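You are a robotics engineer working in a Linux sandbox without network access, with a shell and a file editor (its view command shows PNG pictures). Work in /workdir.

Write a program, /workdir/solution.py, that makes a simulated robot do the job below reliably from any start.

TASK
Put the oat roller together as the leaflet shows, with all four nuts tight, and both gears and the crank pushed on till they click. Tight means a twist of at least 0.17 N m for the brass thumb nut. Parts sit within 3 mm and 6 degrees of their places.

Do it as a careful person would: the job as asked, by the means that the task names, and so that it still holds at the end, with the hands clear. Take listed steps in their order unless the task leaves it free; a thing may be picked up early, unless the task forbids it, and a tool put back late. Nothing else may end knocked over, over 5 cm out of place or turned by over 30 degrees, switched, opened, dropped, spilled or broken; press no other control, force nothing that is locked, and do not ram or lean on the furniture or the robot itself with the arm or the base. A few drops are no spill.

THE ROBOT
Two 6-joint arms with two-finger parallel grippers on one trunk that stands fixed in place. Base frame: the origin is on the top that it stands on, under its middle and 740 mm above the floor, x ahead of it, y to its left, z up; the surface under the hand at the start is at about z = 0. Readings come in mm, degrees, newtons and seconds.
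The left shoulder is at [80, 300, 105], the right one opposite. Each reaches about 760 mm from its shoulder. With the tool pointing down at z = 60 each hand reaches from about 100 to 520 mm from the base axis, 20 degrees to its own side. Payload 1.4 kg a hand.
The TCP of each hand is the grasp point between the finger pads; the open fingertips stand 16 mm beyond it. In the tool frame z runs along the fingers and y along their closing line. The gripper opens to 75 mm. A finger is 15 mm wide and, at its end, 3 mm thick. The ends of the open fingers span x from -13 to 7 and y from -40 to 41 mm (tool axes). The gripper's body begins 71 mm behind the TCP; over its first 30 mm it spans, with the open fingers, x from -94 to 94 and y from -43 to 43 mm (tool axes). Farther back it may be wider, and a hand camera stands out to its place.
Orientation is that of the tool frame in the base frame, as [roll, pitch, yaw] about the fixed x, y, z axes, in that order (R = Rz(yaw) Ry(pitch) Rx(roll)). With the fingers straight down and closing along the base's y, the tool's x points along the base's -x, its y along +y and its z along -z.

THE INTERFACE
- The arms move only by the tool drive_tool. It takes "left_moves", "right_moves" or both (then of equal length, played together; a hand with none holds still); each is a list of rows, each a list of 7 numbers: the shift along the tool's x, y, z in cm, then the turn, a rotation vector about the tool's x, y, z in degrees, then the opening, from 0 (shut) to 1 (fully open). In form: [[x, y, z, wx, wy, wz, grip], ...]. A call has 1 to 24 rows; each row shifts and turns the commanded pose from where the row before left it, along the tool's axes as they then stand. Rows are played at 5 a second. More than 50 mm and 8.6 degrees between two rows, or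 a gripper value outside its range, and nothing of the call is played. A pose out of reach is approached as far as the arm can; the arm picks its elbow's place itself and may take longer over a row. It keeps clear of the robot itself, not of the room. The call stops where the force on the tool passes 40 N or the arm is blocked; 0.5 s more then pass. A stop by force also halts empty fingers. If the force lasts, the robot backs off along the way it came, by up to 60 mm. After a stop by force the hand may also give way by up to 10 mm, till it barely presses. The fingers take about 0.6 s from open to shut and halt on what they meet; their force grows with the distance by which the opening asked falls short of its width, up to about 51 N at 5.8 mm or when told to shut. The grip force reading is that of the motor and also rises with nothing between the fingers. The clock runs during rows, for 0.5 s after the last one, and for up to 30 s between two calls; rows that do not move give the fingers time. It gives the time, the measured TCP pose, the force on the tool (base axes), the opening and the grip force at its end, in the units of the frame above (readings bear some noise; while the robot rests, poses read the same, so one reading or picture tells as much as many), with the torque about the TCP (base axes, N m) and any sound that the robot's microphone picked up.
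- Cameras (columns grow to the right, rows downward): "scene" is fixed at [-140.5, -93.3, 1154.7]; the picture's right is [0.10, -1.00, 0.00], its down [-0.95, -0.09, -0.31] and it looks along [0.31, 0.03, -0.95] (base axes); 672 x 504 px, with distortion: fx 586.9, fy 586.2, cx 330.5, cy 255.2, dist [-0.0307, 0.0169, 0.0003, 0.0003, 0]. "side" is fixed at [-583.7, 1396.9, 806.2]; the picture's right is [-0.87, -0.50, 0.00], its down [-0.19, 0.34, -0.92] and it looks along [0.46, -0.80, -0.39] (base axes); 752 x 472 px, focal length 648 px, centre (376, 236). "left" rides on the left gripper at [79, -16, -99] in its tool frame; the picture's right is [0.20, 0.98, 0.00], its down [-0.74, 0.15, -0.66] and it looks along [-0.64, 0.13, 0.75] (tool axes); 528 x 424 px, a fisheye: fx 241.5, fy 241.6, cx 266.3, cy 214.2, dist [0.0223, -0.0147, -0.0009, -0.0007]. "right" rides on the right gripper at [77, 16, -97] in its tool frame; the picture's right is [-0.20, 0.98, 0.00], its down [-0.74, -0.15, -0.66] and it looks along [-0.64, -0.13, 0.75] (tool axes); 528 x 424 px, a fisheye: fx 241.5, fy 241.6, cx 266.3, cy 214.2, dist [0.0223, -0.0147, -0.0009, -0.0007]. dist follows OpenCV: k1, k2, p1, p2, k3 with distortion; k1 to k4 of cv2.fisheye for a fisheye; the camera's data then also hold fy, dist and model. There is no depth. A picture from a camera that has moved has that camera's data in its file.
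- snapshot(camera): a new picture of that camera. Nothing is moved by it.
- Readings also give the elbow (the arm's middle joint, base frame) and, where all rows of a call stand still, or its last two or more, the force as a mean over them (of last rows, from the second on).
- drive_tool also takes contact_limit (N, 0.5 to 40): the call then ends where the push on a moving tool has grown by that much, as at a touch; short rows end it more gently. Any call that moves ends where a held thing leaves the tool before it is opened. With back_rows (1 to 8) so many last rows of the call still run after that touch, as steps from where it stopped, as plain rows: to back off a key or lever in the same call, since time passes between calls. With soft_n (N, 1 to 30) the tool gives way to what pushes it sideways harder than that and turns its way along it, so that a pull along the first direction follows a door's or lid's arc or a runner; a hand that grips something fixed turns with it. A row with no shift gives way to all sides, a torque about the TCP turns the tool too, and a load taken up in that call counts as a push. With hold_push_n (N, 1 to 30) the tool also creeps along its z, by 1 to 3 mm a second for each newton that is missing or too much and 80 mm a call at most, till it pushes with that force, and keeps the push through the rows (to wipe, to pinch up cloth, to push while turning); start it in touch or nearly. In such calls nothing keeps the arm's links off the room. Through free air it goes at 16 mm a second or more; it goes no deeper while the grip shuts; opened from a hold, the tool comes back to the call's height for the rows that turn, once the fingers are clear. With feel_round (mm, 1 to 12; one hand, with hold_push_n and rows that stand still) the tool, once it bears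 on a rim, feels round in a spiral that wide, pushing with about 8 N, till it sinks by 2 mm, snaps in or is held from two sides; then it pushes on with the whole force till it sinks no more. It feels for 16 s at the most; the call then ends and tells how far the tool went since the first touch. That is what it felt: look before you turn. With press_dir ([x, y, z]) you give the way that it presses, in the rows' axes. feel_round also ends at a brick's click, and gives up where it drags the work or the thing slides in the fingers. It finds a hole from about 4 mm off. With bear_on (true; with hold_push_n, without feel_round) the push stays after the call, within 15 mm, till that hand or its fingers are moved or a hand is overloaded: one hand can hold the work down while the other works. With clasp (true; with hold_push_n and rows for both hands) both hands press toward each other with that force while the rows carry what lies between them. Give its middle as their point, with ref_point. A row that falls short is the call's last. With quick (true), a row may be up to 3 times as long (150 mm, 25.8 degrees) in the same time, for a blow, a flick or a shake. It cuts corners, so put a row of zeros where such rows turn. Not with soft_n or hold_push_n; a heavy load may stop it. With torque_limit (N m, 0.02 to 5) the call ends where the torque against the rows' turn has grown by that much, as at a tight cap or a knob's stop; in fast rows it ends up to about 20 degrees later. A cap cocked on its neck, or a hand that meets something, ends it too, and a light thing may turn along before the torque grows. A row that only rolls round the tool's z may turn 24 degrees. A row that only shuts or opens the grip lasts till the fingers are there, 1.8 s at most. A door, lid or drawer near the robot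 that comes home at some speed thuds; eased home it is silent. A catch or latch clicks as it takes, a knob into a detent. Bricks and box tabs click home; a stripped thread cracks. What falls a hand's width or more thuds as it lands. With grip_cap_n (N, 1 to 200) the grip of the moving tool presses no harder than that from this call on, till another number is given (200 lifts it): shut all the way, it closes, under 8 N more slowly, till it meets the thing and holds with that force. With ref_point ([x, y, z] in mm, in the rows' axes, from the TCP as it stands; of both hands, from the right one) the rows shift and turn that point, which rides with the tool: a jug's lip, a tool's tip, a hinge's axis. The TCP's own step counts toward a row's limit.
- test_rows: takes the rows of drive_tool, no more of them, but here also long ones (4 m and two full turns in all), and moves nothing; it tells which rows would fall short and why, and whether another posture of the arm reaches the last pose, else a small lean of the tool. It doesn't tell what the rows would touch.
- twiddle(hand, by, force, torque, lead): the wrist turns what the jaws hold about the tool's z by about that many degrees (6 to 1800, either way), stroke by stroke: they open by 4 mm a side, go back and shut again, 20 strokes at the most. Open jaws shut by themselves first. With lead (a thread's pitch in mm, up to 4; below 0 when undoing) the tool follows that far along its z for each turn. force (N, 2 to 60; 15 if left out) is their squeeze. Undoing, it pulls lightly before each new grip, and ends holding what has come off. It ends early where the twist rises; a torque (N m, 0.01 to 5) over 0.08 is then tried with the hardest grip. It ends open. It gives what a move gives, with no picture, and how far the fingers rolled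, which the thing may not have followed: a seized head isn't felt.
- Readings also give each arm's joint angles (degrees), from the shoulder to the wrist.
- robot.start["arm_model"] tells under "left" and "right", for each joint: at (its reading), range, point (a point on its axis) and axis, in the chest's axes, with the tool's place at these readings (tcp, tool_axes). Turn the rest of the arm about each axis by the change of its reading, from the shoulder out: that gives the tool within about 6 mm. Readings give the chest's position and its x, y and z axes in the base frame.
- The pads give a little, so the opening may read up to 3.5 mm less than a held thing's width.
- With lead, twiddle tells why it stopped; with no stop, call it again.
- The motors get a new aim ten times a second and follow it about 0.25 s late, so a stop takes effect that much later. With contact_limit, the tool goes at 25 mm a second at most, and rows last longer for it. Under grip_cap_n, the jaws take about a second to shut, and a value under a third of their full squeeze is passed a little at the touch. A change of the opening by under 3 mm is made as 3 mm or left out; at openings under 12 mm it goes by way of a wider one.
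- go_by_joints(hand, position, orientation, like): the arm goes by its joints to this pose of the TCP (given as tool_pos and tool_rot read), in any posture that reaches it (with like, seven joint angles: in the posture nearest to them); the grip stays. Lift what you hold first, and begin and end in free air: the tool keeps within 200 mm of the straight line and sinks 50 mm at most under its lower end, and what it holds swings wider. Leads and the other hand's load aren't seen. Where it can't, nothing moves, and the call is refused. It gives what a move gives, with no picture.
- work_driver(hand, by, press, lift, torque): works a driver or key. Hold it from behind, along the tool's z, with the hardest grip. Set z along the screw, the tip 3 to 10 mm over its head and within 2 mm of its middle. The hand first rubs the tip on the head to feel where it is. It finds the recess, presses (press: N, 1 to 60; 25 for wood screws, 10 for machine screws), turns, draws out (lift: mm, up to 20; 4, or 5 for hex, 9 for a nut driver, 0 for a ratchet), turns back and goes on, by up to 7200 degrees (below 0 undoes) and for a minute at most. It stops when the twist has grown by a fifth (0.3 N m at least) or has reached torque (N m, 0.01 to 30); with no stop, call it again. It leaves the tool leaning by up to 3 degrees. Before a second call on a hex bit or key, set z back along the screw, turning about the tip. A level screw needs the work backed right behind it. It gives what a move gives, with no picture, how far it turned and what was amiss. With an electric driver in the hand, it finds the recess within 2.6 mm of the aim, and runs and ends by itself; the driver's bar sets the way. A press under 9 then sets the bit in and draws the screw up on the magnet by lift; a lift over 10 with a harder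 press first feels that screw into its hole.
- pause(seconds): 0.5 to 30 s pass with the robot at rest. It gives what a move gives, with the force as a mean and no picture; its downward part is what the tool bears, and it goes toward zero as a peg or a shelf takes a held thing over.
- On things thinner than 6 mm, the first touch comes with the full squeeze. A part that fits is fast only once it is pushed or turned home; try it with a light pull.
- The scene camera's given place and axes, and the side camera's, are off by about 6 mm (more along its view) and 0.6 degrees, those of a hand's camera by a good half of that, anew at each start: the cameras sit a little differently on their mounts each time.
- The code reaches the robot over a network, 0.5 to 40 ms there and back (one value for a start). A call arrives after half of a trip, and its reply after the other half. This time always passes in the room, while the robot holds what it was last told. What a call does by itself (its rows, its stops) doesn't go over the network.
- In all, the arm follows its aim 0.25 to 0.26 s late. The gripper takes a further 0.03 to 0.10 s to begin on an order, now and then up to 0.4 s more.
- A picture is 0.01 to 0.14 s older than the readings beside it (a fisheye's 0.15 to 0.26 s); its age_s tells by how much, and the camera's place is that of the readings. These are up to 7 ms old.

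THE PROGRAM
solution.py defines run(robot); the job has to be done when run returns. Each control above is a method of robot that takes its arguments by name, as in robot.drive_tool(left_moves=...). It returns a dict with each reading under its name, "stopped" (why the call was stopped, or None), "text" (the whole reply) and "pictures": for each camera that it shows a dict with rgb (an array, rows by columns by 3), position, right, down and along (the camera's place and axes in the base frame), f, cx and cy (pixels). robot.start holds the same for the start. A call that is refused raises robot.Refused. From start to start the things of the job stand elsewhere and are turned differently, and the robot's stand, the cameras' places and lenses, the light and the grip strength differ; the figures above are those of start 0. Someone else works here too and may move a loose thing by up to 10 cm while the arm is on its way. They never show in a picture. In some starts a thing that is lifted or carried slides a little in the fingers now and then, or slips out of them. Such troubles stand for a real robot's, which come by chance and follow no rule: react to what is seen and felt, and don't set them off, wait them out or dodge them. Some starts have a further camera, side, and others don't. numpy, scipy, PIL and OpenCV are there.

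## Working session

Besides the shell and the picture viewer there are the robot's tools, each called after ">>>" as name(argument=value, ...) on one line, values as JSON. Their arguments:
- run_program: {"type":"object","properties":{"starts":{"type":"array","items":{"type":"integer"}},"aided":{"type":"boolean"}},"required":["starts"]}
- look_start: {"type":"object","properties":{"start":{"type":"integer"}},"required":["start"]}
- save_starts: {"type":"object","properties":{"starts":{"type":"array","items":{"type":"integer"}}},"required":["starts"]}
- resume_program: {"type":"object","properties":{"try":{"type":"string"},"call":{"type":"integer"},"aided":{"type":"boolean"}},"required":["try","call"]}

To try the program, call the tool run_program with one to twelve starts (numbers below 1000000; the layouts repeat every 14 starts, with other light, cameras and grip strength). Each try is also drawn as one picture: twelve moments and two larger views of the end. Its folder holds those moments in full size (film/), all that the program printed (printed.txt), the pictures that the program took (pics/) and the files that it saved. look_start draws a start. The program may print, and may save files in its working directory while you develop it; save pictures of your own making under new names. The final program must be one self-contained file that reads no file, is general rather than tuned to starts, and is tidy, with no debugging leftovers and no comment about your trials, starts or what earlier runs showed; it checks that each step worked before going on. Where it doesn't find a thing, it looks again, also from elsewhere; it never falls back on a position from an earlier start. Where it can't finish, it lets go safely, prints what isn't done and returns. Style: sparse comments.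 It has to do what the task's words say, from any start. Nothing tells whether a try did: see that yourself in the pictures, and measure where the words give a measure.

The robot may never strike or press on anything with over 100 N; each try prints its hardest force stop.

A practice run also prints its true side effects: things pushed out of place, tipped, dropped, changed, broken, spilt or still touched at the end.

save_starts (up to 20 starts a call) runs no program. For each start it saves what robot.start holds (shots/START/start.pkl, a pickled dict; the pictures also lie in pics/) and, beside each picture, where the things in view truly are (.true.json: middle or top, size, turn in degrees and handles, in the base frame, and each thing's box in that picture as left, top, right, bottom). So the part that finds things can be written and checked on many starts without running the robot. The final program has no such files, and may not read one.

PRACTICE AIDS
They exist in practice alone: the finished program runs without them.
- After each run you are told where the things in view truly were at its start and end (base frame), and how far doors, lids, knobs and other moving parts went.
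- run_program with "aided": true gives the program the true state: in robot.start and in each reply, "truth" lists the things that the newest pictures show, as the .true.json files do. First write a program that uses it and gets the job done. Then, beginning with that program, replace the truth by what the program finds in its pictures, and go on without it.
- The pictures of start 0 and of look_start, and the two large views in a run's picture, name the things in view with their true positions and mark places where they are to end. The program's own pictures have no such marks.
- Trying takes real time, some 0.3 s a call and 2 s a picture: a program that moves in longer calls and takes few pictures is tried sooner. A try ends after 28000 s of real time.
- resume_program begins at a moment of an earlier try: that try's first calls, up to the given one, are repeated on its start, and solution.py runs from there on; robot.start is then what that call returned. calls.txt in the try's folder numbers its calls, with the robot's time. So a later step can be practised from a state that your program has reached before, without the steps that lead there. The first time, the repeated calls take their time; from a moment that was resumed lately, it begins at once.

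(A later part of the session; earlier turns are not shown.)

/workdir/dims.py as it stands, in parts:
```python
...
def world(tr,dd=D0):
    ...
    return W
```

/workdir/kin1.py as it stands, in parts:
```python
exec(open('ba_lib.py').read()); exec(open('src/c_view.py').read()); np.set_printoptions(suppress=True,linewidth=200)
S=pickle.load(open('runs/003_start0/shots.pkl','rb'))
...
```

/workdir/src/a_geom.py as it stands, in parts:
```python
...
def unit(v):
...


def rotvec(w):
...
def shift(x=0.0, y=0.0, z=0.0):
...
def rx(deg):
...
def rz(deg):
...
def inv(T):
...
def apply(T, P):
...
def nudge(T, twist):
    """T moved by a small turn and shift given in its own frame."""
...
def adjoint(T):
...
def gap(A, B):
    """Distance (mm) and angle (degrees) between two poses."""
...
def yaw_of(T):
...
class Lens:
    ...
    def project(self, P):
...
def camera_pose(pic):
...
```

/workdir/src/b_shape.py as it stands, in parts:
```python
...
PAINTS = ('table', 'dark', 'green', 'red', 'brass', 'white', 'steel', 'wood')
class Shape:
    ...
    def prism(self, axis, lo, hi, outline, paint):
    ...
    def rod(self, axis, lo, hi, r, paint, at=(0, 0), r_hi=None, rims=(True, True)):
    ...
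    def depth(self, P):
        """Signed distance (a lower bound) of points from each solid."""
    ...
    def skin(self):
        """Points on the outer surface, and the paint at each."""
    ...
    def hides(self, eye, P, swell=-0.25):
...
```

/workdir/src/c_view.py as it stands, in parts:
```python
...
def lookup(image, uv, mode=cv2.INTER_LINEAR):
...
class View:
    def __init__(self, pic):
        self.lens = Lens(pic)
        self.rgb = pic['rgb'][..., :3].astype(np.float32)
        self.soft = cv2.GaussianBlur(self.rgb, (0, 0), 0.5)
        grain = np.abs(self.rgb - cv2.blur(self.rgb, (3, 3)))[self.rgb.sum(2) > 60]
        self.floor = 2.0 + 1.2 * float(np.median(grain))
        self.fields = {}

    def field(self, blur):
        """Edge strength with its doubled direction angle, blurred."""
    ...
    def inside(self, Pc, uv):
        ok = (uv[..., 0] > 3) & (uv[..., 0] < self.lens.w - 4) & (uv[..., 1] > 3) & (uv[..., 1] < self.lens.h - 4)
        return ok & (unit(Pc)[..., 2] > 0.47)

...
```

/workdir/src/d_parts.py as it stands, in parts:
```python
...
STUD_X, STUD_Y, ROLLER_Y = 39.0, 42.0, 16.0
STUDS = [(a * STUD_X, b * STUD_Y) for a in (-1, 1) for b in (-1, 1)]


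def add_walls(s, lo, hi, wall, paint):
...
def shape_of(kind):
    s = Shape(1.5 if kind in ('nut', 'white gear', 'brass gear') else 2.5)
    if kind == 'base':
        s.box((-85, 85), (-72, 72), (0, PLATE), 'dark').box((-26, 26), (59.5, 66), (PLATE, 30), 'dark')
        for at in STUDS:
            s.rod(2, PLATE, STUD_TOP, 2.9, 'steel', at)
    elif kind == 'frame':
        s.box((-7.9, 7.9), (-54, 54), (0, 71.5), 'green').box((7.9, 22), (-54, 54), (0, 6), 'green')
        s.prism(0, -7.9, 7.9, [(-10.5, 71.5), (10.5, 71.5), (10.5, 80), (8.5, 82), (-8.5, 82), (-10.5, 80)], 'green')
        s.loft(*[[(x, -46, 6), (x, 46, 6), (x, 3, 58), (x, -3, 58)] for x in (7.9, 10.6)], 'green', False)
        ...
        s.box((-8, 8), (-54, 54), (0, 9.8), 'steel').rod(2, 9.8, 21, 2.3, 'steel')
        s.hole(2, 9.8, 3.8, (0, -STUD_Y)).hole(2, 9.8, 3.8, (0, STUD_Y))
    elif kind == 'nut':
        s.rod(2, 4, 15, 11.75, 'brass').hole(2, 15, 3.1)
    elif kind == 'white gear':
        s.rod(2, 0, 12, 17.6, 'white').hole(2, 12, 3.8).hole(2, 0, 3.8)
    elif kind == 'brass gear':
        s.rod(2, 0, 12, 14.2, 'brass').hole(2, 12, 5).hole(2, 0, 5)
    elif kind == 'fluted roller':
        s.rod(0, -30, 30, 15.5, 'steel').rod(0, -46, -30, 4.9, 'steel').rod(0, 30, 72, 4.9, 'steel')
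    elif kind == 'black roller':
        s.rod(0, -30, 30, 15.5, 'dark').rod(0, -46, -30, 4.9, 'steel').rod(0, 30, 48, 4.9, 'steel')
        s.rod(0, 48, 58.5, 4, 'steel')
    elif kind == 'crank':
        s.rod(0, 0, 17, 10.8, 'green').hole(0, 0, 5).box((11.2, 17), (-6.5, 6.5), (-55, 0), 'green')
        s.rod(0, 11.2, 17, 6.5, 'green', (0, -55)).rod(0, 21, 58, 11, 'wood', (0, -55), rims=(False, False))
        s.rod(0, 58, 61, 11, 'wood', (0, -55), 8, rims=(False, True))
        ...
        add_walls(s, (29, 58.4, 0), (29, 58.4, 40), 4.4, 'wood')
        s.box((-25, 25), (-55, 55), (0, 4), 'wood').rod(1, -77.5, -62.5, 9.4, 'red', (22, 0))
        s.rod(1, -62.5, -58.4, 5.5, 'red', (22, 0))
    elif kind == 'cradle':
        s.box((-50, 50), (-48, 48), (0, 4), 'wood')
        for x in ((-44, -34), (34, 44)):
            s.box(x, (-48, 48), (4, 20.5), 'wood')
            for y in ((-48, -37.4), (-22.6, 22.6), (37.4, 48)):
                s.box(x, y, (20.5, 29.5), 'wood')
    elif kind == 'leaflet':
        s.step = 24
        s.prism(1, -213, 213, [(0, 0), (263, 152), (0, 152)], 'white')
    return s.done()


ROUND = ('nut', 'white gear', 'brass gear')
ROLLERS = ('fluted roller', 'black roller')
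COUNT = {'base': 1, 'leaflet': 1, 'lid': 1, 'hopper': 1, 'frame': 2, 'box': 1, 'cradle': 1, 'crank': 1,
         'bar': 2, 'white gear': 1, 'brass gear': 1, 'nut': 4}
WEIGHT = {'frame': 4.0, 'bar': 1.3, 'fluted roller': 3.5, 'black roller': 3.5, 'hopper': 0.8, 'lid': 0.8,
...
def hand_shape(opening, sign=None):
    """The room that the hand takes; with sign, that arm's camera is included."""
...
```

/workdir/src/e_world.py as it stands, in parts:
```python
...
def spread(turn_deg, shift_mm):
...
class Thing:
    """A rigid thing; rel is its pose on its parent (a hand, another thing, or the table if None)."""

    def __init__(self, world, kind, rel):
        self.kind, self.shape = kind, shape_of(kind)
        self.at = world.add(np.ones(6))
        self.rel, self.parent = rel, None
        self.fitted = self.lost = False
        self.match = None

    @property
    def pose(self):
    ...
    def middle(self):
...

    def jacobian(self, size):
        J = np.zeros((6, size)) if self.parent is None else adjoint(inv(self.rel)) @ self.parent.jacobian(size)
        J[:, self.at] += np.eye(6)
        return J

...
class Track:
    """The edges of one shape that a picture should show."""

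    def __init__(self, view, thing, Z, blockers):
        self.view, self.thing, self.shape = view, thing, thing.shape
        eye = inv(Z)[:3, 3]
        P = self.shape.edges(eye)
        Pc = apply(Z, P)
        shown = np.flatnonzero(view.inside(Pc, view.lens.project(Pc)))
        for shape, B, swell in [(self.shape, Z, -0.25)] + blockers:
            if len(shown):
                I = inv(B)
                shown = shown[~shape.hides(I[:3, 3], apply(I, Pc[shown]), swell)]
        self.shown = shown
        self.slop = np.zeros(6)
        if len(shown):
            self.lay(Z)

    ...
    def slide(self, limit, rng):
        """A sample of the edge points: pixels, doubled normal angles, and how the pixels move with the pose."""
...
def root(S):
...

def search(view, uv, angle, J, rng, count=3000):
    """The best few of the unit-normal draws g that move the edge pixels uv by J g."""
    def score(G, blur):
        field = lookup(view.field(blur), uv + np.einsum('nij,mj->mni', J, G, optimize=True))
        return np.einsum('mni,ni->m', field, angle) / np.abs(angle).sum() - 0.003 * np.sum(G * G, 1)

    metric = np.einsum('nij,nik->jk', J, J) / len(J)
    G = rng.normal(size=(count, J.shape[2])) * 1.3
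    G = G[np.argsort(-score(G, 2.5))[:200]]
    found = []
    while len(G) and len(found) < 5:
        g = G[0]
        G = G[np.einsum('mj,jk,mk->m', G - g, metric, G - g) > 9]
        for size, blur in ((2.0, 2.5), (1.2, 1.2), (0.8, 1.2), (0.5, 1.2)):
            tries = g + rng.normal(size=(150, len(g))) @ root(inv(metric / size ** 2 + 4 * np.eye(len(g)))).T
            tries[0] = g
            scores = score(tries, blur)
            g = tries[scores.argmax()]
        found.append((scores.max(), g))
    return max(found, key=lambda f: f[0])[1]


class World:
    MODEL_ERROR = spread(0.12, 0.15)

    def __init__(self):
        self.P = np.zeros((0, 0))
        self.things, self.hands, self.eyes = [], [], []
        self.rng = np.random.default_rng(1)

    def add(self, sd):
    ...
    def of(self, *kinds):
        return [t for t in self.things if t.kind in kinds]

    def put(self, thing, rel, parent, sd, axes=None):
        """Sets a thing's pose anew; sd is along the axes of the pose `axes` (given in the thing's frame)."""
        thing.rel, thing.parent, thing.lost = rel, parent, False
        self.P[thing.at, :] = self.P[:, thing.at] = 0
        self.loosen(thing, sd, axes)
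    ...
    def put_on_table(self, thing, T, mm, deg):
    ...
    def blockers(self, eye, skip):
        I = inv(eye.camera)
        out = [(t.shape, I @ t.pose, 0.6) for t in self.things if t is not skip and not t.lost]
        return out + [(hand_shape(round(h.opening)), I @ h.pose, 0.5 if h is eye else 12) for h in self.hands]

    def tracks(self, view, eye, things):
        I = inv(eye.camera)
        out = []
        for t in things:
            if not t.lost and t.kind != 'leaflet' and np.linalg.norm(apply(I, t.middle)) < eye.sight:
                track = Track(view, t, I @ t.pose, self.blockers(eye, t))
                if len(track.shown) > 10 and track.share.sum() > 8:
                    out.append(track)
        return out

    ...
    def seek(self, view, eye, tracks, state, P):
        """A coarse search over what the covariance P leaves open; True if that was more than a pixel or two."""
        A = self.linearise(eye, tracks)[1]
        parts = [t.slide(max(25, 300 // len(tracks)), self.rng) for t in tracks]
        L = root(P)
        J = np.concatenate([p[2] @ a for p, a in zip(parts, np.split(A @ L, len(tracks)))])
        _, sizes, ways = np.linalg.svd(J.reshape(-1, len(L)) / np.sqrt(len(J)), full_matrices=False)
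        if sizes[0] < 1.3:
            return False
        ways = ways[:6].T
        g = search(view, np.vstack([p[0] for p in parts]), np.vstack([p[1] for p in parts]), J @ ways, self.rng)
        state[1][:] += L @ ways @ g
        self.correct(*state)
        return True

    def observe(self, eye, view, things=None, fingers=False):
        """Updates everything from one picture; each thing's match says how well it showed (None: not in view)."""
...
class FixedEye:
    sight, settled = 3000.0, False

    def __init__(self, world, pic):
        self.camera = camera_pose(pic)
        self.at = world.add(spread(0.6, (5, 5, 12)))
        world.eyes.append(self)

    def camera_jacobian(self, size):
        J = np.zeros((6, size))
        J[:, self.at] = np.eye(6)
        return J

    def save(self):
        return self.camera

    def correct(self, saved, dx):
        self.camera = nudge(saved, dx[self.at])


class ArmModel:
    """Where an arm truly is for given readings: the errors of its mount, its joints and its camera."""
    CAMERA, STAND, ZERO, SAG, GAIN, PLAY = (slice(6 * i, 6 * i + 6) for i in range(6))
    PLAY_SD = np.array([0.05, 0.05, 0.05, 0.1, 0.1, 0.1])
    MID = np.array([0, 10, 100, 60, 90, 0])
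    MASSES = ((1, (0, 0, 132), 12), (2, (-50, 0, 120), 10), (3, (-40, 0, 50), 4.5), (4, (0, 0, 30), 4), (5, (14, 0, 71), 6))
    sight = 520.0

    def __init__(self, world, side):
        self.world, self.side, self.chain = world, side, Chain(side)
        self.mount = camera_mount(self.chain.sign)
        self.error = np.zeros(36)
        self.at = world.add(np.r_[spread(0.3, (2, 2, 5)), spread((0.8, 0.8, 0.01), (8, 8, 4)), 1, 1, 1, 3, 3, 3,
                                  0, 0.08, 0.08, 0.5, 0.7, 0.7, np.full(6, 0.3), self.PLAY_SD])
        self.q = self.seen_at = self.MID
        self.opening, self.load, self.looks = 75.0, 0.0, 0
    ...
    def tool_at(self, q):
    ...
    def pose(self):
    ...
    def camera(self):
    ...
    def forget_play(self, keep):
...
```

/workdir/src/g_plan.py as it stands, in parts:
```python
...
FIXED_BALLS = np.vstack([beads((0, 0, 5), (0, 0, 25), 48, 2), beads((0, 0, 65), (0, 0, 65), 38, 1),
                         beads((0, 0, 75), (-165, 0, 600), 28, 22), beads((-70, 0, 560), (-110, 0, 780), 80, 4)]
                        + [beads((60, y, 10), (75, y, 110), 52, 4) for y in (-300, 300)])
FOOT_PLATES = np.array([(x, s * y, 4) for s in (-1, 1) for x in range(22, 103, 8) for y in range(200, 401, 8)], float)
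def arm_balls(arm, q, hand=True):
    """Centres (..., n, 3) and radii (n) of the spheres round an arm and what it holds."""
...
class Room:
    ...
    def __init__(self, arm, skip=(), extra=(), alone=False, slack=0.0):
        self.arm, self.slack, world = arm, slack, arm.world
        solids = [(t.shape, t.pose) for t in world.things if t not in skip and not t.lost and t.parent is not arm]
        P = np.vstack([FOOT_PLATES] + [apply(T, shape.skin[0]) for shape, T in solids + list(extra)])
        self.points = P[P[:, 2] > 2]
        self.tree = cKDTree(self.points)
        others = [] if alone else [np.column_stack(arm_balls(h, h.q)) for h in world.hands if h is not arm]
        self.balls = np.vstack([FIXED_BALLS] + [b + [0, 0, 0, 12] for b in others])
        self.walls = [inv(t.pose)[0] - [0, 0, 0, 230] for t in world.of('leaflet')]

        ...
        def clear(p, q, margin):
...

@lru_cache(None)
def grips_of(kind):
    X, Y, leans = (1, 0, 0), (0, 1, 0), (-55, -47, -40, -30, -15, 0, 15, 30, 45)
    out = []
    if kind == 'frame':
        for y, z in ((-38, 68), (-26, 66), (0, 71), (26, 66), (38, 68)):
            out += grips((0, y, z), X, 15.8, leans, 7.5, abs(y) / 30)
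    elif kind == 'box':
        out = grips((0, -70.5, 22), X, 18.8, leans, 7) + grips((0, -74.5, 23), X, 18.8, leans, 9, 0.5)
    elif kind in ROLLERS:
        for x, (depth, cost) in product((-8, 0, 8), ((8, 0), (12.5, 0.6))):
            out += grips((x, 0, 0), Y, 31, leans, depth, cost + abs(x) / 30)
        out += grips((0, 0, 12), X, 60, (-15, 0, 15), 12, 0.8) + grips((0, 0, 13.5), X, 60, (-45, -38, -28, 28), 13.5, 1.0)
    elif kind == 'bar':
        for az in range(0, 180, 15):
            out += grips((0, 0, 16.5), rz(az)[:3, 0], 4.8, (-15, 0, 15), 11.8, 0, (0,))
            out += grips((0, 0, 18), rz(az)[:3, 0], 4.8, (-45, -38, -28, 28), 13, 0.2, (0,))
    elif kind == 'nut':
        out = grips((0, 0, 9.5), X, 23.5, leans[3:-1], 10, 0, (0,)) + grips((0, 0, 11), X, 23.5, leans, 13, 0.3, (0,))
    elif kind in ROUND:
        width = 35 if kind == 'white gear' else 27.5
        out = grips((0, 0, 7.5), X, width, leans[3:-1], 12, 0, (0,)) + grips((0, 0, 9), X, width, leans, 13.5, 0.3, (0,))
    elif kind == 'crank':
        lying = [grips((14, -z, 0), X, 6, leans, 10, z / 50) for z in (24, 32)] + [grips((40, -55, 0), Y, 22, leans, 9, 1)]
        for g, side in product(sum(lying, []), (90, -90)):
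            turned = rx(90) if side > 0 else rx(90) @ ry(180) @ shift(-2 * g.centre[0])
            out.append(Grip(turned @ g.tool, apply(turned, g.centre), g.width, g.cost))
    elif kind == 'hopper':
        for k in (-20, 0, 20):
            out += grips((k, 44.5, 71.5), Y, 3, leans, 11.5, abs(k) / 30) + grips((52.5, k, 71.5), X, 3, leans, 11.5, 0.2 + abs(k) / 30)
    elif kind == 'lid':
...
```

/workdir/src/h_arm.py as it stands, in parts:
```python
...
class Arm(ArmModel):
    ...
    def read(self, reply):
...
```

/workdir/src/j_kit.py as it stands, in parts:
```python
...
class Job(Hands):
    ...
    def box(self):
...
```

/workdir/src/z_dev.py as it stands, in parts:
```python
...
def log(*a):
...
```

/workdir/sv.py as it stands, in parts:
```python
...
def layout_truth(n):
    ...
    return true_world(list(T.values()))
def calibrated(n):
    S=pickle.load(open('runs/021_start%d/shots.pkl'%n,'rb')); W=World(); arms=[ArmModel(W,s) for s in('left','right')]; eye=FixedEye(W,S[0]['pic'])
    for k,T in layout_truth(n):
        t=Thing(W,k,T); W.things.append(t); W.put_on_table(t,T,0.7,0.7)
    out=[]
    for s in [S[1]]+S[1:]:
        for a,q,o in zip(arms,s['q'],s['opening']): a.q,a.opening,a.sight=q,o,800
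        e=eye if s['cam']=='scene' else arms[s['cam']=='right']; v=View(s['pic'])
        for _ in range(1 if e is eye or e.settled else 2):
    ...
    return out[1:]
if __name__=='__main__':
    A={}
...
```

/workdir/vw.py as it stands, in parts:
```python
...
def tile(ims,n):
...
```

View /tmp/v.jpg

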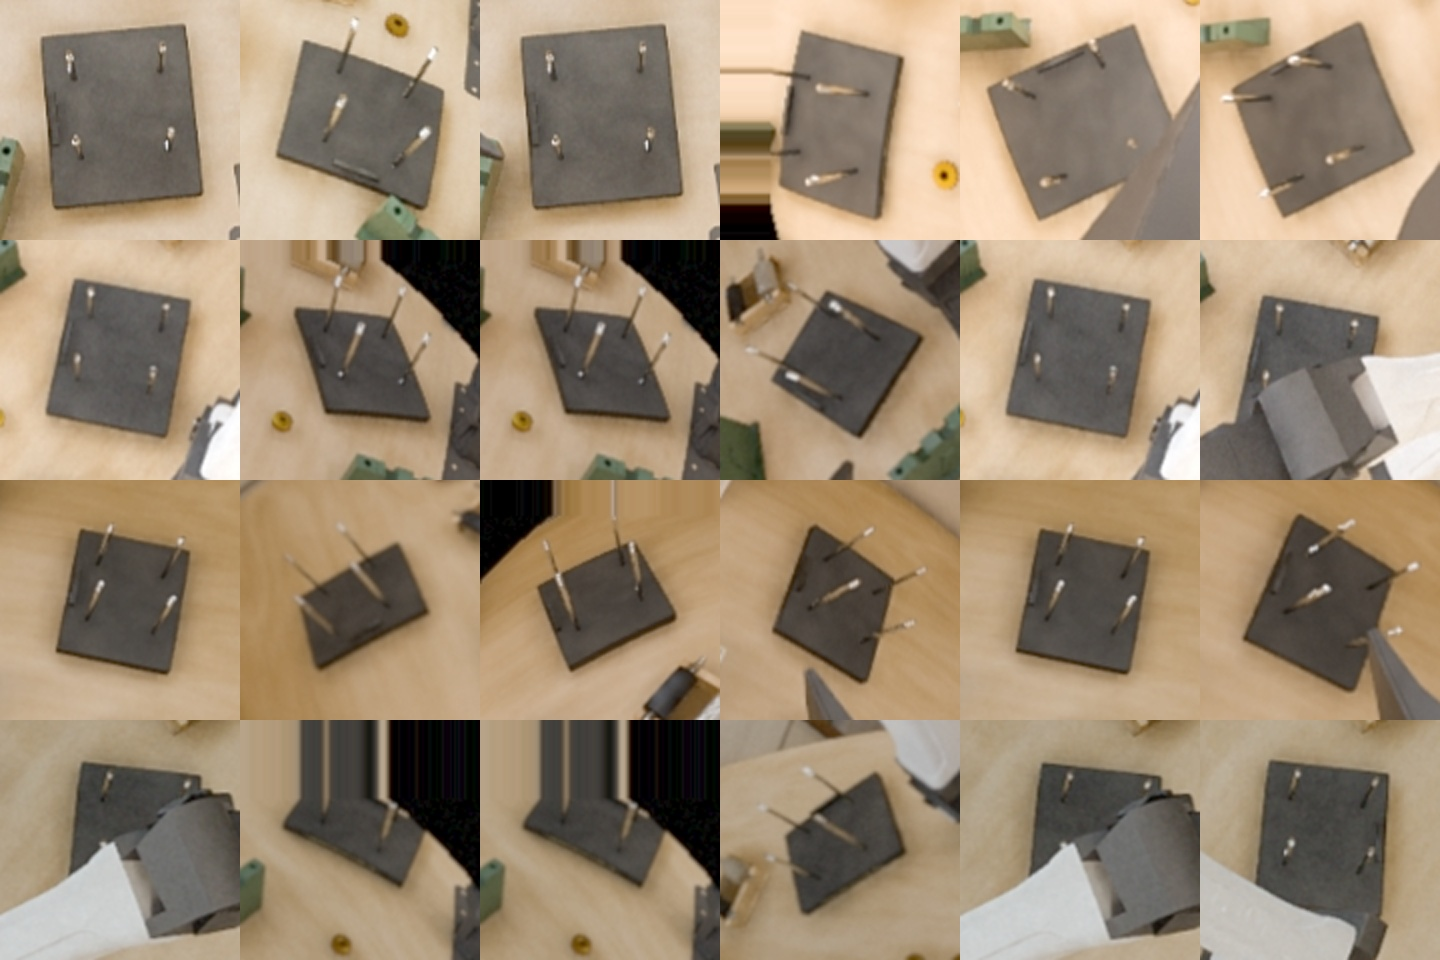

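```bash
cd /workdir && python3 - <<'E'
import re
def sub(f,a,b,n=1):
    s=open(f).read(); assert s.count(a)>=1,(f,a); open(f,'w').write(s.replace(a,b) if n==0 else s.replace(a,b,n))
f='src/d_parts.py'
sub(f,'''@lru_cache(None)
def shape_of(kind):''','''def add_roller(s, kind, at=(0, 0)):
    fluted = kind == 'fluted roller'
    s.rod(0, -30, 30, 15.5, 'steel' if fluted else 'dark', at).rod(0, -46, -30, 4.9, 'steel', at)
    s.rod(0, 30, 72 if fluted else 48, 4.9, 'steel', at)
    if not fluted:
        s.rod(0, 48, 58.5, 4, 'steel', at)


@lru_cache(None)
def shape_of(kind, stock=()):''')
s=open(f).read()
i,j=s.index("    elif kind == 'fluted roller':"),s.index("    elif kind == 'crank':")
s=s[:i]+"    elif kind in ROLLERS:\n        add_roller(s, kind)\n"+s[j:]
s=s.replace("""                s.box(x, y, (20.5, 29.5), 'wood')
""","""                s.box(x, y, (20.5, 29.5), 'wood')
        for roller, at in zip(stock, CRADLE_SEATS):
            add_roller(s, roller, at)
""")
s=s.replace("""STUDS = [(a * STUD_X, b * STUD_Y) for a in (-1, 1) for b in (-1, 1)]
""","""STUDS = [(a * STUD_X, b * STUD_Y) for a in (-1, 1) for b in (-1, 1)]
CRADLE_SEATS = ((-30, 25.5), (30, 25.5))
""")
s=s.replace("""COUNT = {'base': 1, 'leaflet': 1, 'lid': 1, 'hopper': 1, 'frame': 2, 'box': 1, 'cradle': 1, 'crank': 1,
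         'bar': 2, 'white gear': 1, 'brass gear': 1, 'nut': 4}""","""COUNT = {'base': 1, 'leaflet': 1, 'lid': 1, 'hopper': 1, 'frame': 2, 'cradle': 1, 'fluted roller': 1, 'black roller': 1,
         'box': 1, 'crank': 1, 'bar': 2, 'white gear': 1, 'brass gear': 1, 'nut': 4}""")
s=s.replace("""        s.step = 24
        s.prism(1, -213, 213, [(0, 0), (263, 152), (0, 152)], 'white')""","""        s.step = 12
        s.prism(1, -213, 213, [(0, 0), (263, 152), (0, 152)], 'white')""")
open(f,'w').write(s)

f='src/e_world.py'
s=open(f).read()
i,j=s.index("def search(view"),s.index("class World:")
s=s[:i]+'''def search(parts, rng, count=3000, starts=5):
    """Of unit-normal draws g, the one that best lays edge pixels uv + J g on the edges seen: (score, g)."""
    def score(G, blur):
        total = sum(np.einsum('mni,ni->m', lookup(view.field(blur), uv + (G @ J.reshape(-1, size).T).reshape(len(G), -1, 2)), angle)
                    for view, uv, angle, J in parts)
        return total / weight - 0.003 * np.sum(G * G, 1)

    J = np.concatenate([p[3] for p in parts])
    size, weight = J.shape[2], sum(np.abs(p[2]).sum() for p in parts)
    metric = np.einsum('nij,nik->jk', J, J) / len(J)
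    G = rng.normal(size=(count, size)) * 1.3
    G = G[np.argsort(-score(G, 2.5))[:200]]
    found = []
    while len(G) and len(found) < starts:
        g = G[0]
        G = G[np.einsum('mj,jk,mk->m', G - g, metric, G - g) > 9]
        for pixels, blur in ((2.0, 2.5), (1.2, 1.2), (0.8, 1.2), (0.5, 1.2)):
            tries = g + rng.normal(size=(25 * size, size)) @ root(inv(metric / pixels ** 2 + 4 * np.eye(size))).T
            tries[0] = g
            scores = score(tries, blur)
            g = tries[scores.argmax()]
        found.append((scores.max(), g))
    return max(found, key=lambda f: f[0])


'''+s[j:]
s=s.replace("""        g = search(view, np.vstack([p[0] for p in parts]), np.vstack([p[1] for p in parts]), J @ ways, self.rng)
""","""        _, g = search([(view, np.vstack([p[0] for p in parts]), np.vstack([p[1] for p in parts]), J @ ways)], self.rng)
""")
s=s.replace("""    def __init__(self, view, thing, Z, blockers):
        self.view, self.thing, self.shape = view, thing, thing.shape
""","""    def __init__(self, view, shape, Z, blockers, thing=None):
        self.view, self.thing, self.shape = view, thing, shape
""")
s=s.replace("""        shown = np.flatnonzero(view.inside(Pc, view.lens.project(Pc)))
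""","""        shown = np.flatnonzero(view.inside(Pc, view.lens.project(Pc)))
""")
s=s.replace("Track(view, t, I @ t.pose, self.blockers(eye, t))","Track(view, t.shape, I @ t.pose, self.blockers(eye, t), t)")
s=s.replace("""    def __init__(self, world, kind, rel):
        self.kind, self.shape = kind, shape_of(kind)
        self.at = world.add(np.ones(6))
        self.rel, self.parent = rel, None
        self.fitted = self.lost = False
        self.match = None
""","""    def __init__(self, world, kind):
        self.kind, self.shape = kind, shape_of(kind)
        self.at = world.add(np.ones(6))
        self.rel, self.parent = np.eye(4), None
        self.fitted, self.lost, self.match = False, True, None
""")
s=s.replace("""        self.things, self.hands, self.eyes = [], [], []
""","""        self.hands, self.eyes = [], []
        self.things = [Thing(self, kind) for kind, count in COUNT.items() for _ in range(count)]
""")
s=s.replace("""        return [t for t in self.things if t.kind in kinds]
""","""        return [t for t in self.things if t.kind in kinds]

    @property
    def known(self):
        return [t for t in self.things if not t.lost]
""")
s=s.replace("for t in self.things if t is not skip and not t.lost]","for t in self.known if t is not skip]")
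s=s.replace("""            if not t.lost and t.kind != 'leaflet' and np.linalg.norm(apply(I, t.middle)) < eye.sight:""","""            if not t.lost and t.kind != 'leaflet' and np.linalg.norm(apply(I, t.middle)) < eye.sight:""")
s=s.replace("""    def camera_jacobian(self, size):
        J = np.zeros((6, size))
        J[:, self.at] = np.eye(6)
""","""    def camera_at(self, q):
        return self.camera

    def camera_jacobian(self, size):
        J = np.zeros((6, size))
        J[:, self.at] = np.eye(6)
""")
s=s.replace("    sight, settled = 3000.0, False\n","    sight, q = 3000.0, None\n")
s=s.replace("""        self.camera = camera_pose(pic)
""","""        self.camera, self.settled = camera_pose(pic), False
""")
s=s.replace("""    def jacobian(self, size):
        I = inv(self.pose)
""","""    def camera_at(self, q):
        return self.tool_at(q) @ nudge(self.mount, self.error[self.CAMERA])

    @property
    def sight(self):
        return max(520.0, 1.7 * self.camera[2, 3])

    def jacobian(self, size):
        I = inv(self.pose)
""")
s=s.replace("    sight = 520.0\n","")
open(f,'w').write(s)

sub('src/c_view.py',"""        self.fields = {}
""","""        self.fields = {}
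        self.free = np.ones(self.rgb.shape[:2], np.uint8)
""")
sub('src/c_view.py',"""        return ok & (unit(Pc)[..., 2] > 0.47)""","""        return ok & (unit(Pc)[..., 2] > 0.47) & (lookup(self.free, uv, cv2.INTER_NEAREST) > 0)""")
sub('src/g_plan.py',"for t in world.of('leaflet')]","for t in world.of('leaflet') if not t.lost]")
E
cat > src/g_tfind.py <<'E'


# ---------------------------------------------------------------- finding things

# Brightness, red over green and green over blue (logarithms, against the table), and how busy the picture is there.
TONES = np.array([
    [(0.0, 0.0, 0.0, 0.14), (0.08, 0.025, 0.047, 0.11)], [(-1.06, -0.05, -0.1, 0.3), (0.39, 0.11, 0.18, 0.2)],
    [(-0.79, -0.15, 0.14, 0.38), (0.37, 0.14, 0.13, 0.1)], [(-0.73, 0.48, 0.28, 0.36), (0.28, 0.24, 0.27, 0.16)],
    [(-0.25, 0.12, 0.42, 0.44), (0.24, 0.08, 0.42, 0.06)], [(-0.01, -0.07, -0.1, 0.39), (0.2, 0.06, 0.11, 0.07)],
    [(-0.15, -0.05, -0.08, 0.41), (0.23, 0.08, 0.13, 0.07)], [(-0.28, 0.12, 0.23, 0.42), (0.27, 0.08, 0.21, 0.08)]], np.float32)
LEVELS = np.array([0, 12, 21, 38, 58, 79, 130, 200])
CELL = 5
EVERYWHERE = ((-400, -1100), (1200, 1100))


class Shot:
    """A picture kept for searching, with the robot masked out."""

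    def __init__(self, world, eye, pic):
        self.world, self.eye, self.q, self.view = world, eye, eye.q, View(pic)
        lens, I = self.view.lens, inv(eye.camera)
        rays = lens.rays(np.mgrid[1.5:lens.h:4, 1.5:lens.w:4][::-1].transpose(1, 2, 0))
        balls = [FIXED_BALLS, np.c_[FOOT_PLATES[::3], np.full(len(FOOT_PLATES[::3]), 10)]]
        balls += [np.column_stack(arm_balls(h, h.q, h is not eye)) + [0, 0, 0, 6 if h.settled else 18] for h in world.hands]
        balls = np.vstack(balls)
        C = apply(I, balls[:, :3])
        far = np.linalg.norm(C, axis=1)
        seen = far > balls[:, 3] + (70 if eye in world.hands else 0)
        self.robot = (rays @ C[seen].T > np.sqrt(far ** 2 - np.minimum(balls[:, 3], far) ** 2)[seen]).any(-1)
        self.view.free = self.full_size(~self.robot)
        if eye in world.hands:
            M = inv(eye.pose) @ eye.camera
            self.robot |= hand_shape(round(eye.opening)).hides(M[:3, 3], apply(M, 400 * rays.reshape(-1, 3)), 2).reshape(rays.shape[:2])
        self.robot |= rays[..., 2] < 0.47

    def full_size(self, mask):
        return cv2.resize(mask.astype(np.uint8), self.view.rgb.shape[1::-1], interpolation=cv2.INTER_NEAREST)

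    def refresh(self):
        """Takes up the latest camera estimate, and masks the things that are known."""
        self.camera = self.eye.camera_at(self.q)
        self.view.free = self.full_size(~self.robot)
        for thing in self.world.known:
            self.cover(thing)

    def cover(self, thing):
        for corners in thing.shape.corners:
            P = corners if len(corners) > 8 else (corners + np.linspace(0, 0.5, 5)[:, None, None, None] * (corners[:, None] - corners))
            P = apply(inv(self.camera) @ thing.pose, P.reshape(-1, 3))
            P = P[unit(P)[:, 2] > 0.2]
            if len(P):
                cv2.fillConvexPoly(self.view.free, cv2.convexHull(np.round(self.view.lens.project(P)).astype(np.int32)), 0)

    def sharpness(self, P):
        """How much the picture can tell about these points (0 to 1), and their pixels."""
        Pc = apply(inv(self.camera), P)
        uv = self.view.lens.project(Pc)
        fine = np.minimum(1.5 * self.view.lens.fx / np.linalg.norm(Pc, axis=-1), 1) ** 2
        return fine * self.view.inside(Pc, uv), uv

    @cached_property
    def paints(self):
        """How well each pixel agrees with each paint (0 to 1)."""
        corners = np.array([t.middle[:2] for t in self.world.known] + [(-60, 0), (200, 0), (60, 200), (60, -200)])
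        table = np.c_[self.world.rng.dirichlet(np.full(len(corners), 0.2), 3000) @ corners, np.zeros(3000)]
        weight, uv = self.sharpness(table)
        tone = np.log(self.view.soft + 6) @ np.array([[0.5, 1, 0], [0.5, -1, 1], [0, 0, -1]], np.float32)
        if np.count_nonzero(weight) < 30:
            return None
        plain = np.median(lookup(tone, uv[weight > 0]), 0)
        like = np.exp(-0.5 * np.sum(((tone - plain) / np.float32([0.25, 0.05, 0.1])) ** 2, 2))
        local = (cv2.GaussianBlur(like[..., None] * tone, (0, 0), 20) + 0.03 * plain) / (cv2.GaussianBlur(like, (0, 0), 20)[..., None] + 0.03)
        tone = np.dstack([tone - local, cv2.GaussianBlur(np.linalg.norm(self.view.field(0), axis=2), (0, 0), 3)])
        odds = np.dstack([np.prod(1 + ((tone - mean) / sd) ** 2 / 5, 2) ** -1.5 / np.sqrt(sd.prod()) for mean, sd in TONES])
        return np.uint8(255 * odds / odds.max(2, keepdims=True))


class Guise:
    """One way in which a kind of thing can lie, with sample points (x, y, level, paint) of how it looks from above."""

    def __init__(self, kind, rest=np.eye(4), stock=()):
        self.shape, self.stock = shape_of(kind, stock), stock
        rest = shift(*-apply(rest, self.shape.middle)[:2]) @ rest
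        self.rest = shift(z=-apply(rest, self.shape.hull)[:, 2].min()) @ rest
        P, paint = self.shape.skin
        top = np.random.default_rng(0).permutation(len(P))[:1500]
        top = top[~self.shape.hides(apply(inv(self.rest), (0, 0, 5000)), P[top], -0.4)]
        P, paint = apply(self.rest, P[top]), paint[top]
        level = np.abs(P[:, 2:] - LEVELS).argmin(1)
        near = np.flatnonzero(np.abs(P[:, 2] - LEVELS[level]) < 8)[:60]
        self.inner = np.c_[P[near, :2], level[near], paint[near]]
        ways, flat = rz(np.arange(0, 360, 20.0))[:, :2, 0], apply(self.rest, self.shape.hull)[:, :2]
        sides = ConvexHull(flat).equations
        reach = ((9 - sides[:, 2]) / np.maximum(ways @ sides[:, :2].T, 1e-6)).min(1)
        self.outer = np.c_[ways * reach[:, None], np.zeros((len(ways), 2))]
        self.radius = np.linalg.norm(flat, axis=1).max()
        upright = self.rest[2, 2] > 0.99
        span = 1 if kind in ROUND and upright else 180 if upright and kind in ('base', 'bar', 'hopper', 'lid') else 360
        self.yaws = np.linspace(0, span, int(span / np.clip(800 / self.radius, 6, 15)) or 1, endpoint=False)


@lru_cache(None)
def guises(kind):
    if kind == 'cradle':
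        return [Guise(kind, stock=stock) for stock in (ROLLERS, ROLLERS[::-1])]
    return [Guise(kind, rx(a)) for a in (90, -90)] if kind == 'crank' else [Guise(kind)]


class Chart:
    """The paints seen at each place and height over a part of the table, pooled over some shots."""

    def __init__(self, world, shots, area):
        self.world = world
        for shot in shots:
            shot.refresh()
        self.shots = [shot for shot in shots if shot.paints is not None]
        self.x, self.y = (np.arange(lo, hi, CELL, np.float32) for lo, hi in zip(*area))
        self.paints = np.zeros((len(LEVELS), len(PAINTS), len(self.x), len(self.y)), np.float32)
        for paints, z in zip(self.paints, LEVELS):
            P = np.dstack([*np.meshgrid(self.x, self.y, indexing='ij'), np.full(paints.shape[1:], z, np.float32)])
            total = np.full(P.shape[:2], 0.04, np.float32)
            for shot in self.shots:
                weight, uv = shot.sharpness(P)
                for k in (0, 4):
                    paints[k:k + 4] += cv2.remap(shot.paints[..., k:k + 4], np.float32(uv), None, cv2.INTER_LINEAR).transpose(2, 0, 1) * np.float32(weight)
                total += weight
            paints /= 255 * total

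    def colour_fit(self, guise, yaw):
        score = np.zeros(self.paints.shape[2:], np.float32)
        for points, share in ((guise.inner, 0.65), (guise.outer, 0.35)):
            part = np.zeros_like(score)
            for (i, j), (level, paint) in zip(np.round(points[:, :2] @ rz(yaw)[:2, :2].T / CELL).astype(int), points[:, 2:].astype(int)):
                h, w = score.shape[0] - abs(i), score.shape[1] - abs(j)
                if h > 0 and w > 0:
                    part[max(-i, 0):, max(-j, 0):][:h, :w] += self.paints[level, paint, max(i, 0):, max(j, 0):][:h, :w]
            score += share / len(points) * part
        return score

    def candidates(self, guise, count):
        """Likely poses by colour alone, as (score, pose)."""
        scores = np.array([self.colour_fit(guise, yaw) for yaw in guise.yaws])
        best, found = scores.max(0), []
        for thing in self.world.known:
            for x, y, z, r in np.c_[apply(thing.pose, thing.shape.balls[:, :3]), thing.shape.balls[:, 3]]:
                cv2.circle(best, (int((y - self.y[0]) / CELL), int((x - self.x[0]) / CELL)), int(r / CELL), 0, -1)
        for _ in range(count):
            i, j = np.unravel_index(best.argmax(), best.shape)
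            if best[i, j] < 0.4:
                break
            cv2.circle(best, (int(j), int(i)), int(guise.radius / CELL) + 1, 0, -1)
            n = int(guise.radius / CELL / 3)
            i, j = max(i - n, 0), max(j - n, 0)
            near = scores[:, i:i + 2 * n + 1, j:j + 2 * n + 1]
            by_yaw = near.max((1, 2))
            peaks = (by_yaw >= np.roll(by_yaw, 1)) & (by_yaw >= np.roll(by_yaw, -1)) & (by_yaw > by_yaw.max() - 0.12)
            for k in sorted(np.flatnonzero(peaks), key=lambda k: -by_yaw[k])[:4]:
                a, b = np.unravel_index(near[k].argmax(), near[k].shape)
                found.append((by_yaw[k], shift(self.x[i + a], self.y[j + b]) @ rz(guise.yaws[k]) @ guise.rest))
        return found

    def edge_fit(self, guise, T):
        """Refines a pose on the edges in the shots that show it best: (score, pose)."""
        shape, rng = guise.shape, self.world.rng
        worth = np.array([shot.sharpness(apply(T, shape.point[::8]))[0].mean() for shot in self.shots])
        score, free = 0.0, np.eye(6)[:, 2:5] * [0.1 * (len(guise.yaws) > 1), 1, 1] * [1, *[2.5 + guise.radius / 25] * 2]
        for scale in (1, 0.4):
            flat = pose(T[:3, :3].T, shape.middle)
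            L, parts, seen = adjoint(flat) @ free * scale, [], 0.0
            for k in np.argsort(-worth)[:4]:
                track = Track(self.shots[k].view, shape, inv(self.shots[k].camera) @ T, [])
                if len(track.shown) > 15:
                    uv, angle, J = track.slide(90, rng)
                    parts.append((track.view, uv, angle * worth[k], J @ L))
                    seen += worth[k]
            if not parts:
                return 0.0, T
            score, g = search(parts, rng, 300, 2)
            score *= seen / (seen + 0.05)
            twist = free * scale @ g
            T = T @ flat @ pose(rotvec(twist[:3]), twist[3:]) @ inv(flat)
            if score < 0.15:
                break
        return score, T

    def crowded(self, guise, T):
        P = apply(T, guise.shape.skin[0][::5])
        near = [t for t in self.world.known if np.linalg.norm(t.middle - P.mean(0)) < t.shape.radius + guise.shape.radius]
        return any(np.mean(t.shape.depth(apply(inv(t.pose), P)).min(1) < -1) > 0.03 for t in near)

    def take(self, thing, guise, T):
        self.world.put_on_table(thing, T, 2, 2)
        for kind, at in zip(guise.stock, CRADLE_SEATS):
            self.world.put(self.world.of(kind)[0], T @ shift(0, *at), None, spread((0.01, 0.3, 1.5), (3, 2, 0.3)))
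        for shot, member in product(self.shots, [thing, *self.world.of(*guise.stock)]):
            shot.cover(member)

    def ranked(self, kind, count):
        found = []
        for guise in guises(kind):
            for colour, T in self.candidates(guise, count + 2):
                edges, T = self.edge_fit(guise, T)
                found.append((colour + edges, guise, T))
                self.tried(kind, colour, edges, T)  #D
        return sorted(found, key=lambda f: -f[0])

    def find(self, things, least):
        """Places those of the things that show clearly, large ones first."""
        for kind in COUNT:
            wanted = [t for t in things if t.kind == kind and t.lost and kind not in ROLLERS]
            for score, guise, T in self.ranked(kind, len(wanted) + 4 * (kind == 'brass gear')) if wanted else []:
                if wanted and score > least and not self.crowded(guise, T):
                    self.take(wanted.pop(), guise, T)
E
mv src/g_tfind.py src/h_find.py; mv src/h_arm.py src/h_marm.py
cat > fd.py <<'E'
# offline test of the finder on the saved surveys
exec(open('sv.py').read().split("def calibrated")[0])
ArmModel.grip=75
def errs(kind,T,TR):
    best=(999,999)
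    for k,G in TR:
        if k==kind:
            sh=shape_of(k); d=np.linalg.norm(apply(T,sh.middle)-apply(G,sh.middle)); a=gap(T,G)[1]
            if k in ROUND: a=0
            if k in('base','bar','lid','hopper'): a=min(a,180-a)
            best=min(best,(d,a))
    return best
def survey(n,verbose=True):
    S=pickle.load(open('runs/021_start%d/shots.pkl'%n,'rb')); W=World(); arms=[ArmModel(W,s) for s in('left','right')]; eye=FixedEye(W,S[0]['pic']); TR=layout_truth(n); shots=[]; L=[]
    Chart.tried=lambda s,k,c,e,T:L.append((k,c,e,*errs(k,T,TR),*T[:2,3],yaw_of(T)))
    def shoot(s):
        for a,q,o in zip(arms,s['q'],s['opening']): a.q,a.opening=q,o
        e=eye if s['cam']=='scene' else arms[s['cam']=='right']; shots.append(Shot(W,e,s['pic'])); return e
    def report(tag):
        print(n,tag,'%.0fs'%(time.time()-t0),' '.join('%s:%s'%(t.kind[:3],'--' if t.lost else '%d,%d,%d'%(*t.pose[:2,3],yaw_of(t.pose)) if t.kind=='leaflet' else '%.0f/%.0f'%errs(t.kind,t.pose,TR)) for t in W.things),flush=True)
    t0=time.time(); shoot(S[0]); shoot(S[1]); Chart(W,shots,EVERYWHERE).find(W.things,1.05); report('scene'); L1=L[:]; L.clear()
    for s in S[2:]:
        if s['cam']=='scene': continue
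        e=shoot(s)
        for _ in range(1 if e.settled else 2):
            e.forget_play(0); tr=W.observe(e,shots[-1].view,None,True); e.looks+=sum(t.quality>0.5 for t in tr)>2
    for t in W.things: t.lost=True
    t0=time.time(); Chart(W,shots,EVERYWHERE).find(W.things,0.9); report('all  ')
    return W,shots,L1,L
if __name__=='__main__':
    out={}
    for n in map(int,sys.argv[1:]):
        W,shots,L1,L=survey(n); out[n]=(L1,L,[(t.kind,t.pose,t.lost) for t in W.things]); pickle.dump(out[n],open('/tmp/fd%d.pkl'%n,'wb'))
E
export OMP_NUM_THREADS=1 OPENBLAS_NUM_THREADS=1; (python3 fd.py 28 29 30 > /tmp/a.txt 2>&1 &  python3 fd.py 35 36 37 >/tmp/b.txt 2>&1; wait; cat /tmp/a.txt /tmp/b.txt)
```

```text
28 scene 7s bas:5/0 lea:-- lid:5/0 hop:5/0 fra:-- fra:5/0 cra:-- flu:-- bla:-- box:21/179 cra:2/1 bar:-- bar:-- whi:4/0 bra:4/0 nut:-- nut:-- nut:8/0 nut:7/0
28 all   9s bas:5/0 lea:-- lid:5/1 hop:4/0 fra:4/0 fra:4/0 cra:4/0 flu:4/0 bla:4/0 box:624/16 cra:3/0 bar:156/4 bar:4/0 whi:3/0 bra:4/0 nut:111/0 nut:5/0 nut:6/0 nut:6/0
29 scene 4s bas:17/1 lea:-- lid:18/1 hop:18/0 fra:-- fra:-- cra:-- flu:-- bla:-- box:19/2 cra:-- bar:390/52 bar:17/0 whi:-- bra:17/0 nut:17/0 nut:52/0 nut:21/0 nut:16/0
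29 all   6s bas:18/1 lea:722,193,-40 lid:19/1 hop:19/0 fra:9/180 fra:17/1 cra:18/0 flu:18/0 bla:18/0 box:-- cra:19/0 bar:17/0 bar:388/52 whi:21/0 bra:18/0 nut:53/0 nut:16/0 nut:20/0 nut:17/0
30 scene 4s bas:-- lea:-- lid:6/0 hop:-- fra:-- fra:2/0 cra:-- flu:-- bla:-- box:3/0 cra:6/1 bar:-- bar:-- whi:6/0 bra:4/0 nut:4/0 nut:4/0 nut:5/0 nut:4/0
30 all   7s bas:-- lea:211,-1050,89 lid:5/0 hop:-- fra:3/0 fra:2/0 cra:4/0 flu:4/0 bla:5/0 box:16/177 cra:6/1 bar:696/8 bar:5/1 whi:6/0 bra:4/0 nut:172/0 nut:5/0 nut:5/0 nut:5/0
35 scene 5s bas:-- lea:-- lid:1/1 hop:4/0 fra:-- fra:-- cra:-- flu:-- bla:-- box:6/2 cra:2/1 bar:578/11 bar:465/12 whi:3/0 bra:2/0 nut:8/0 nut:227/0 nut:7/0 nut:6/0
35 all   8s bas:4/1 lea:-205,450,-45 lid:2/1 hop:-- fra:4/0 fra:3/0 cra:4/0 flu:4/0 bla:4/0 box:4/1 cra:2/1 bar:624/62 bar:4/1 whi:3/0 bra:3/0 nut:228/0 nut:6/0 nut:6/0 nut:5/0
36 scene 4s bas:-- lea:-- lid:14/1 hop:-- fra:-- fra:-- cra:-- flu:-- bla:-- box:11/0 cra:17/2 bar:9/0 bar:10/0 whi:14/0 bra:606/0 nut:13/0 nut:11/0 nut:567/0 nut:11/0
36 all   7s bas:-- lea:-210,330,-44 lid:13/1 hop:-- fra:10/0 fra:10/0 cra:-- flu:-- bla:-- box:-- cra:16/2 bar:884/25 bar:10/1 whi:13/0 bra:607/0 nut:11/0 nut:567/0 nut:11/0 nut:12/0
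37 scene 4s bas:8/1 lea:-- lid:10/1 hop:6/1 fra:5/0 fra:8/2 cra:-- flu:-- bla:-- box:7/1 cra:14/3 bar:799/23 bar:883/24 whi:9/0 bra:10/0 nut:148/0 nut:5/0 nut:6/0 nut:7/0
37 all   8s bas:7/1 lea:387,235,42 lid:11/1 hop:7/1 fra:3/0 fra:6/1 cra:11/2 flu:12/2 bla:10/2 box:-- cra:13/2 bar:883/24 bar:828/22 whi:9/0 bra:9/0 nut:6/0 nut:6/0 nut:150/0 nut:7/0
```

```bash
cd /workdir && cat > fs.py <<'E'
import pickle,numpy as np,sys,glob
for which in (0,1):
  print('scene' if which==0 else 'all')
  D={}
  for f in sorted(glob.glob('/tmp/fd*.pkl')):
    L=pickle.load(open(f,'rb'))[which]
    for k in dict.fromkeys(l[0] for l in L):
        R=[l for l in L if l[0]==k]; ok=[l for l in R if l[3]<25 and l[4]<8]; bad=[l for l in R if l not in ok]
        fm=lambda l:'%d+%d'%(l[1]*100,l[2]*100)
        key=lambda l:-l[1]-l[2]
        D.setdefault(k,[]).append('%s|%s'%(','.join(map(fm,sorted(ok,key=key)[:1])),','.join(fm(l)+('f' if l[3]<30 else '') for l in sorted(bad,key=key)[:1])))
  for k,v in D.items(): print('%-10s'%k,*['%-13s'%x for x in v])
E
python3 fs.py
```

```text
scene
base       71+41|67+28f  66+42|65+26   |69+14        61+37|67+14   |76+10        76+43|70+20f 
leaflet    |49+23        |70+21        |75+22        |75+13        |75+27        |66+15       
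lid        72+52|71+29   70+58|68+45f  66+56|65+37f  69+53|68+39f  74+44|70+29f  78+66|71+39f 
hopper     70+41|72+23f  72+37|73+23   |74+26        72+38|71+19f  |85+0         82+48|76+26f 
frame      74+37|78+25f  72+32|70+24f  70+36|78+22f  73+31|69+28f  78+24|70+17f  83+37|73+30f 
cradle     64+27|68+24f  69+21|66+23f  65+26|63+19f  |66+27f       64+19|63+17f  71+22|69+22f 
box        75+44|73+45f  74+40|71+40   78+47|78+34f  72+37|76+13   78+35|77+34f  81+37|80+34f 
crank      71+48|72+24   |70+30        73+37|73+21   82+41|72+28   79+35|76+23   72+46|76+12  
bar        |62+26        76+36|81+27   74+21|81+15   |85+34        81+33|79+26   |84+30       
white gear 83+47|71+32   |77+3         80+48|81+7    82+57|79+3    89+44|87+1    83+55|77+0   
brass gear 84+54|80+43   71+53|83+39   76+51|82+44   80+51|79+44   70+43|78+38   73+57|69+42  
nut        88+45|69+27   89+37|83+35   86+50|81+31   88+47|81+43   87+36|80+40   88+46|78+36  
all
base       69+43|67+12f  70+39|65+17f  |69+13        62+34|63+16   |76+10        72+42|68+14f 
leaflet    |61+28        |64+45        |74+19        |74+32        |76+47        |55+36       
lid        71+54|68+29f  71+56|69+41f  65+53|65+32f  69+55|68+38f  74+52|67+31f  75+65|68+37f 
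hopper     68+40|69+22f  75+33|72+21f  |72+14        |75+5         |81+0         77+46|73+16f 
frame      68+38|72+24f  75+29|72+22f  73+36|72+27f  72+32|69+26f  70+36|70+25f  76+39|68+24f 
cradle     65+32|67+25f  70+25|70+20f  67+23|64+22f  67+27|65+26f  65+17|64+17f  72+21|68+24f 
box        |77+15        |77+1         |75+35f       72+39|76+7    |78+2         |75+2        
crank      70+43|63+22   70+45|67+15   72+37|68+12   79+40|64+22   76+35|71+17   71+41|62+24  
bar        71+37|66+26   71+30|81+32   77+34|75+22   74+39|79+26   83+39|79+29   |81+36       
white gear 87+51|72+13   88+51|77+3    82+47|82+2    87+58|80+1    88+43|87+1    87+55|75+18  
brass gear 85+52|76+40   75+49|77+36   76+52|77+42   76+47|77+41   72+44|80+41   80+56|69+45  
nut        85+44|69+39   85+34|78+31   86+45|80+36   87+44|81+36   84+42|77+41   82+51|83+47  
```

```bash
cd /workdir && cat > /tmp/s.py <<'E'
exec(open('fd.py').read().split("if __name__")[0])
pal=np.array([(120,170,210),(0,0,0),(0,160,0),(0,0,220),(0,230,255),(255,255,255),(255,200,150),(30,90,160)],np.float32)
ims=[]
for n in (30,36):
    W,shots,_,_=survey(n)
    for t in W.things: t.lost=True
    for ss in (shots[:2],shots):
        c=Chart(W,ss,EVERYWHERE); p=c.paints[1]**3; im=np.einsum('kij,kc->ijc',p,pal)/(p.sum(0)[...,None]+0.02)
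        ims.append(cv2.resize(im[::-1,::-1].astype(np.uint8),None,fx=1.7,fy=1.7))
cv2.imwrite('/tmp/v.jpg',tile(ims,2))
E
python3 /tmp/s.py >/dev/null
```

```text
(no output)
```

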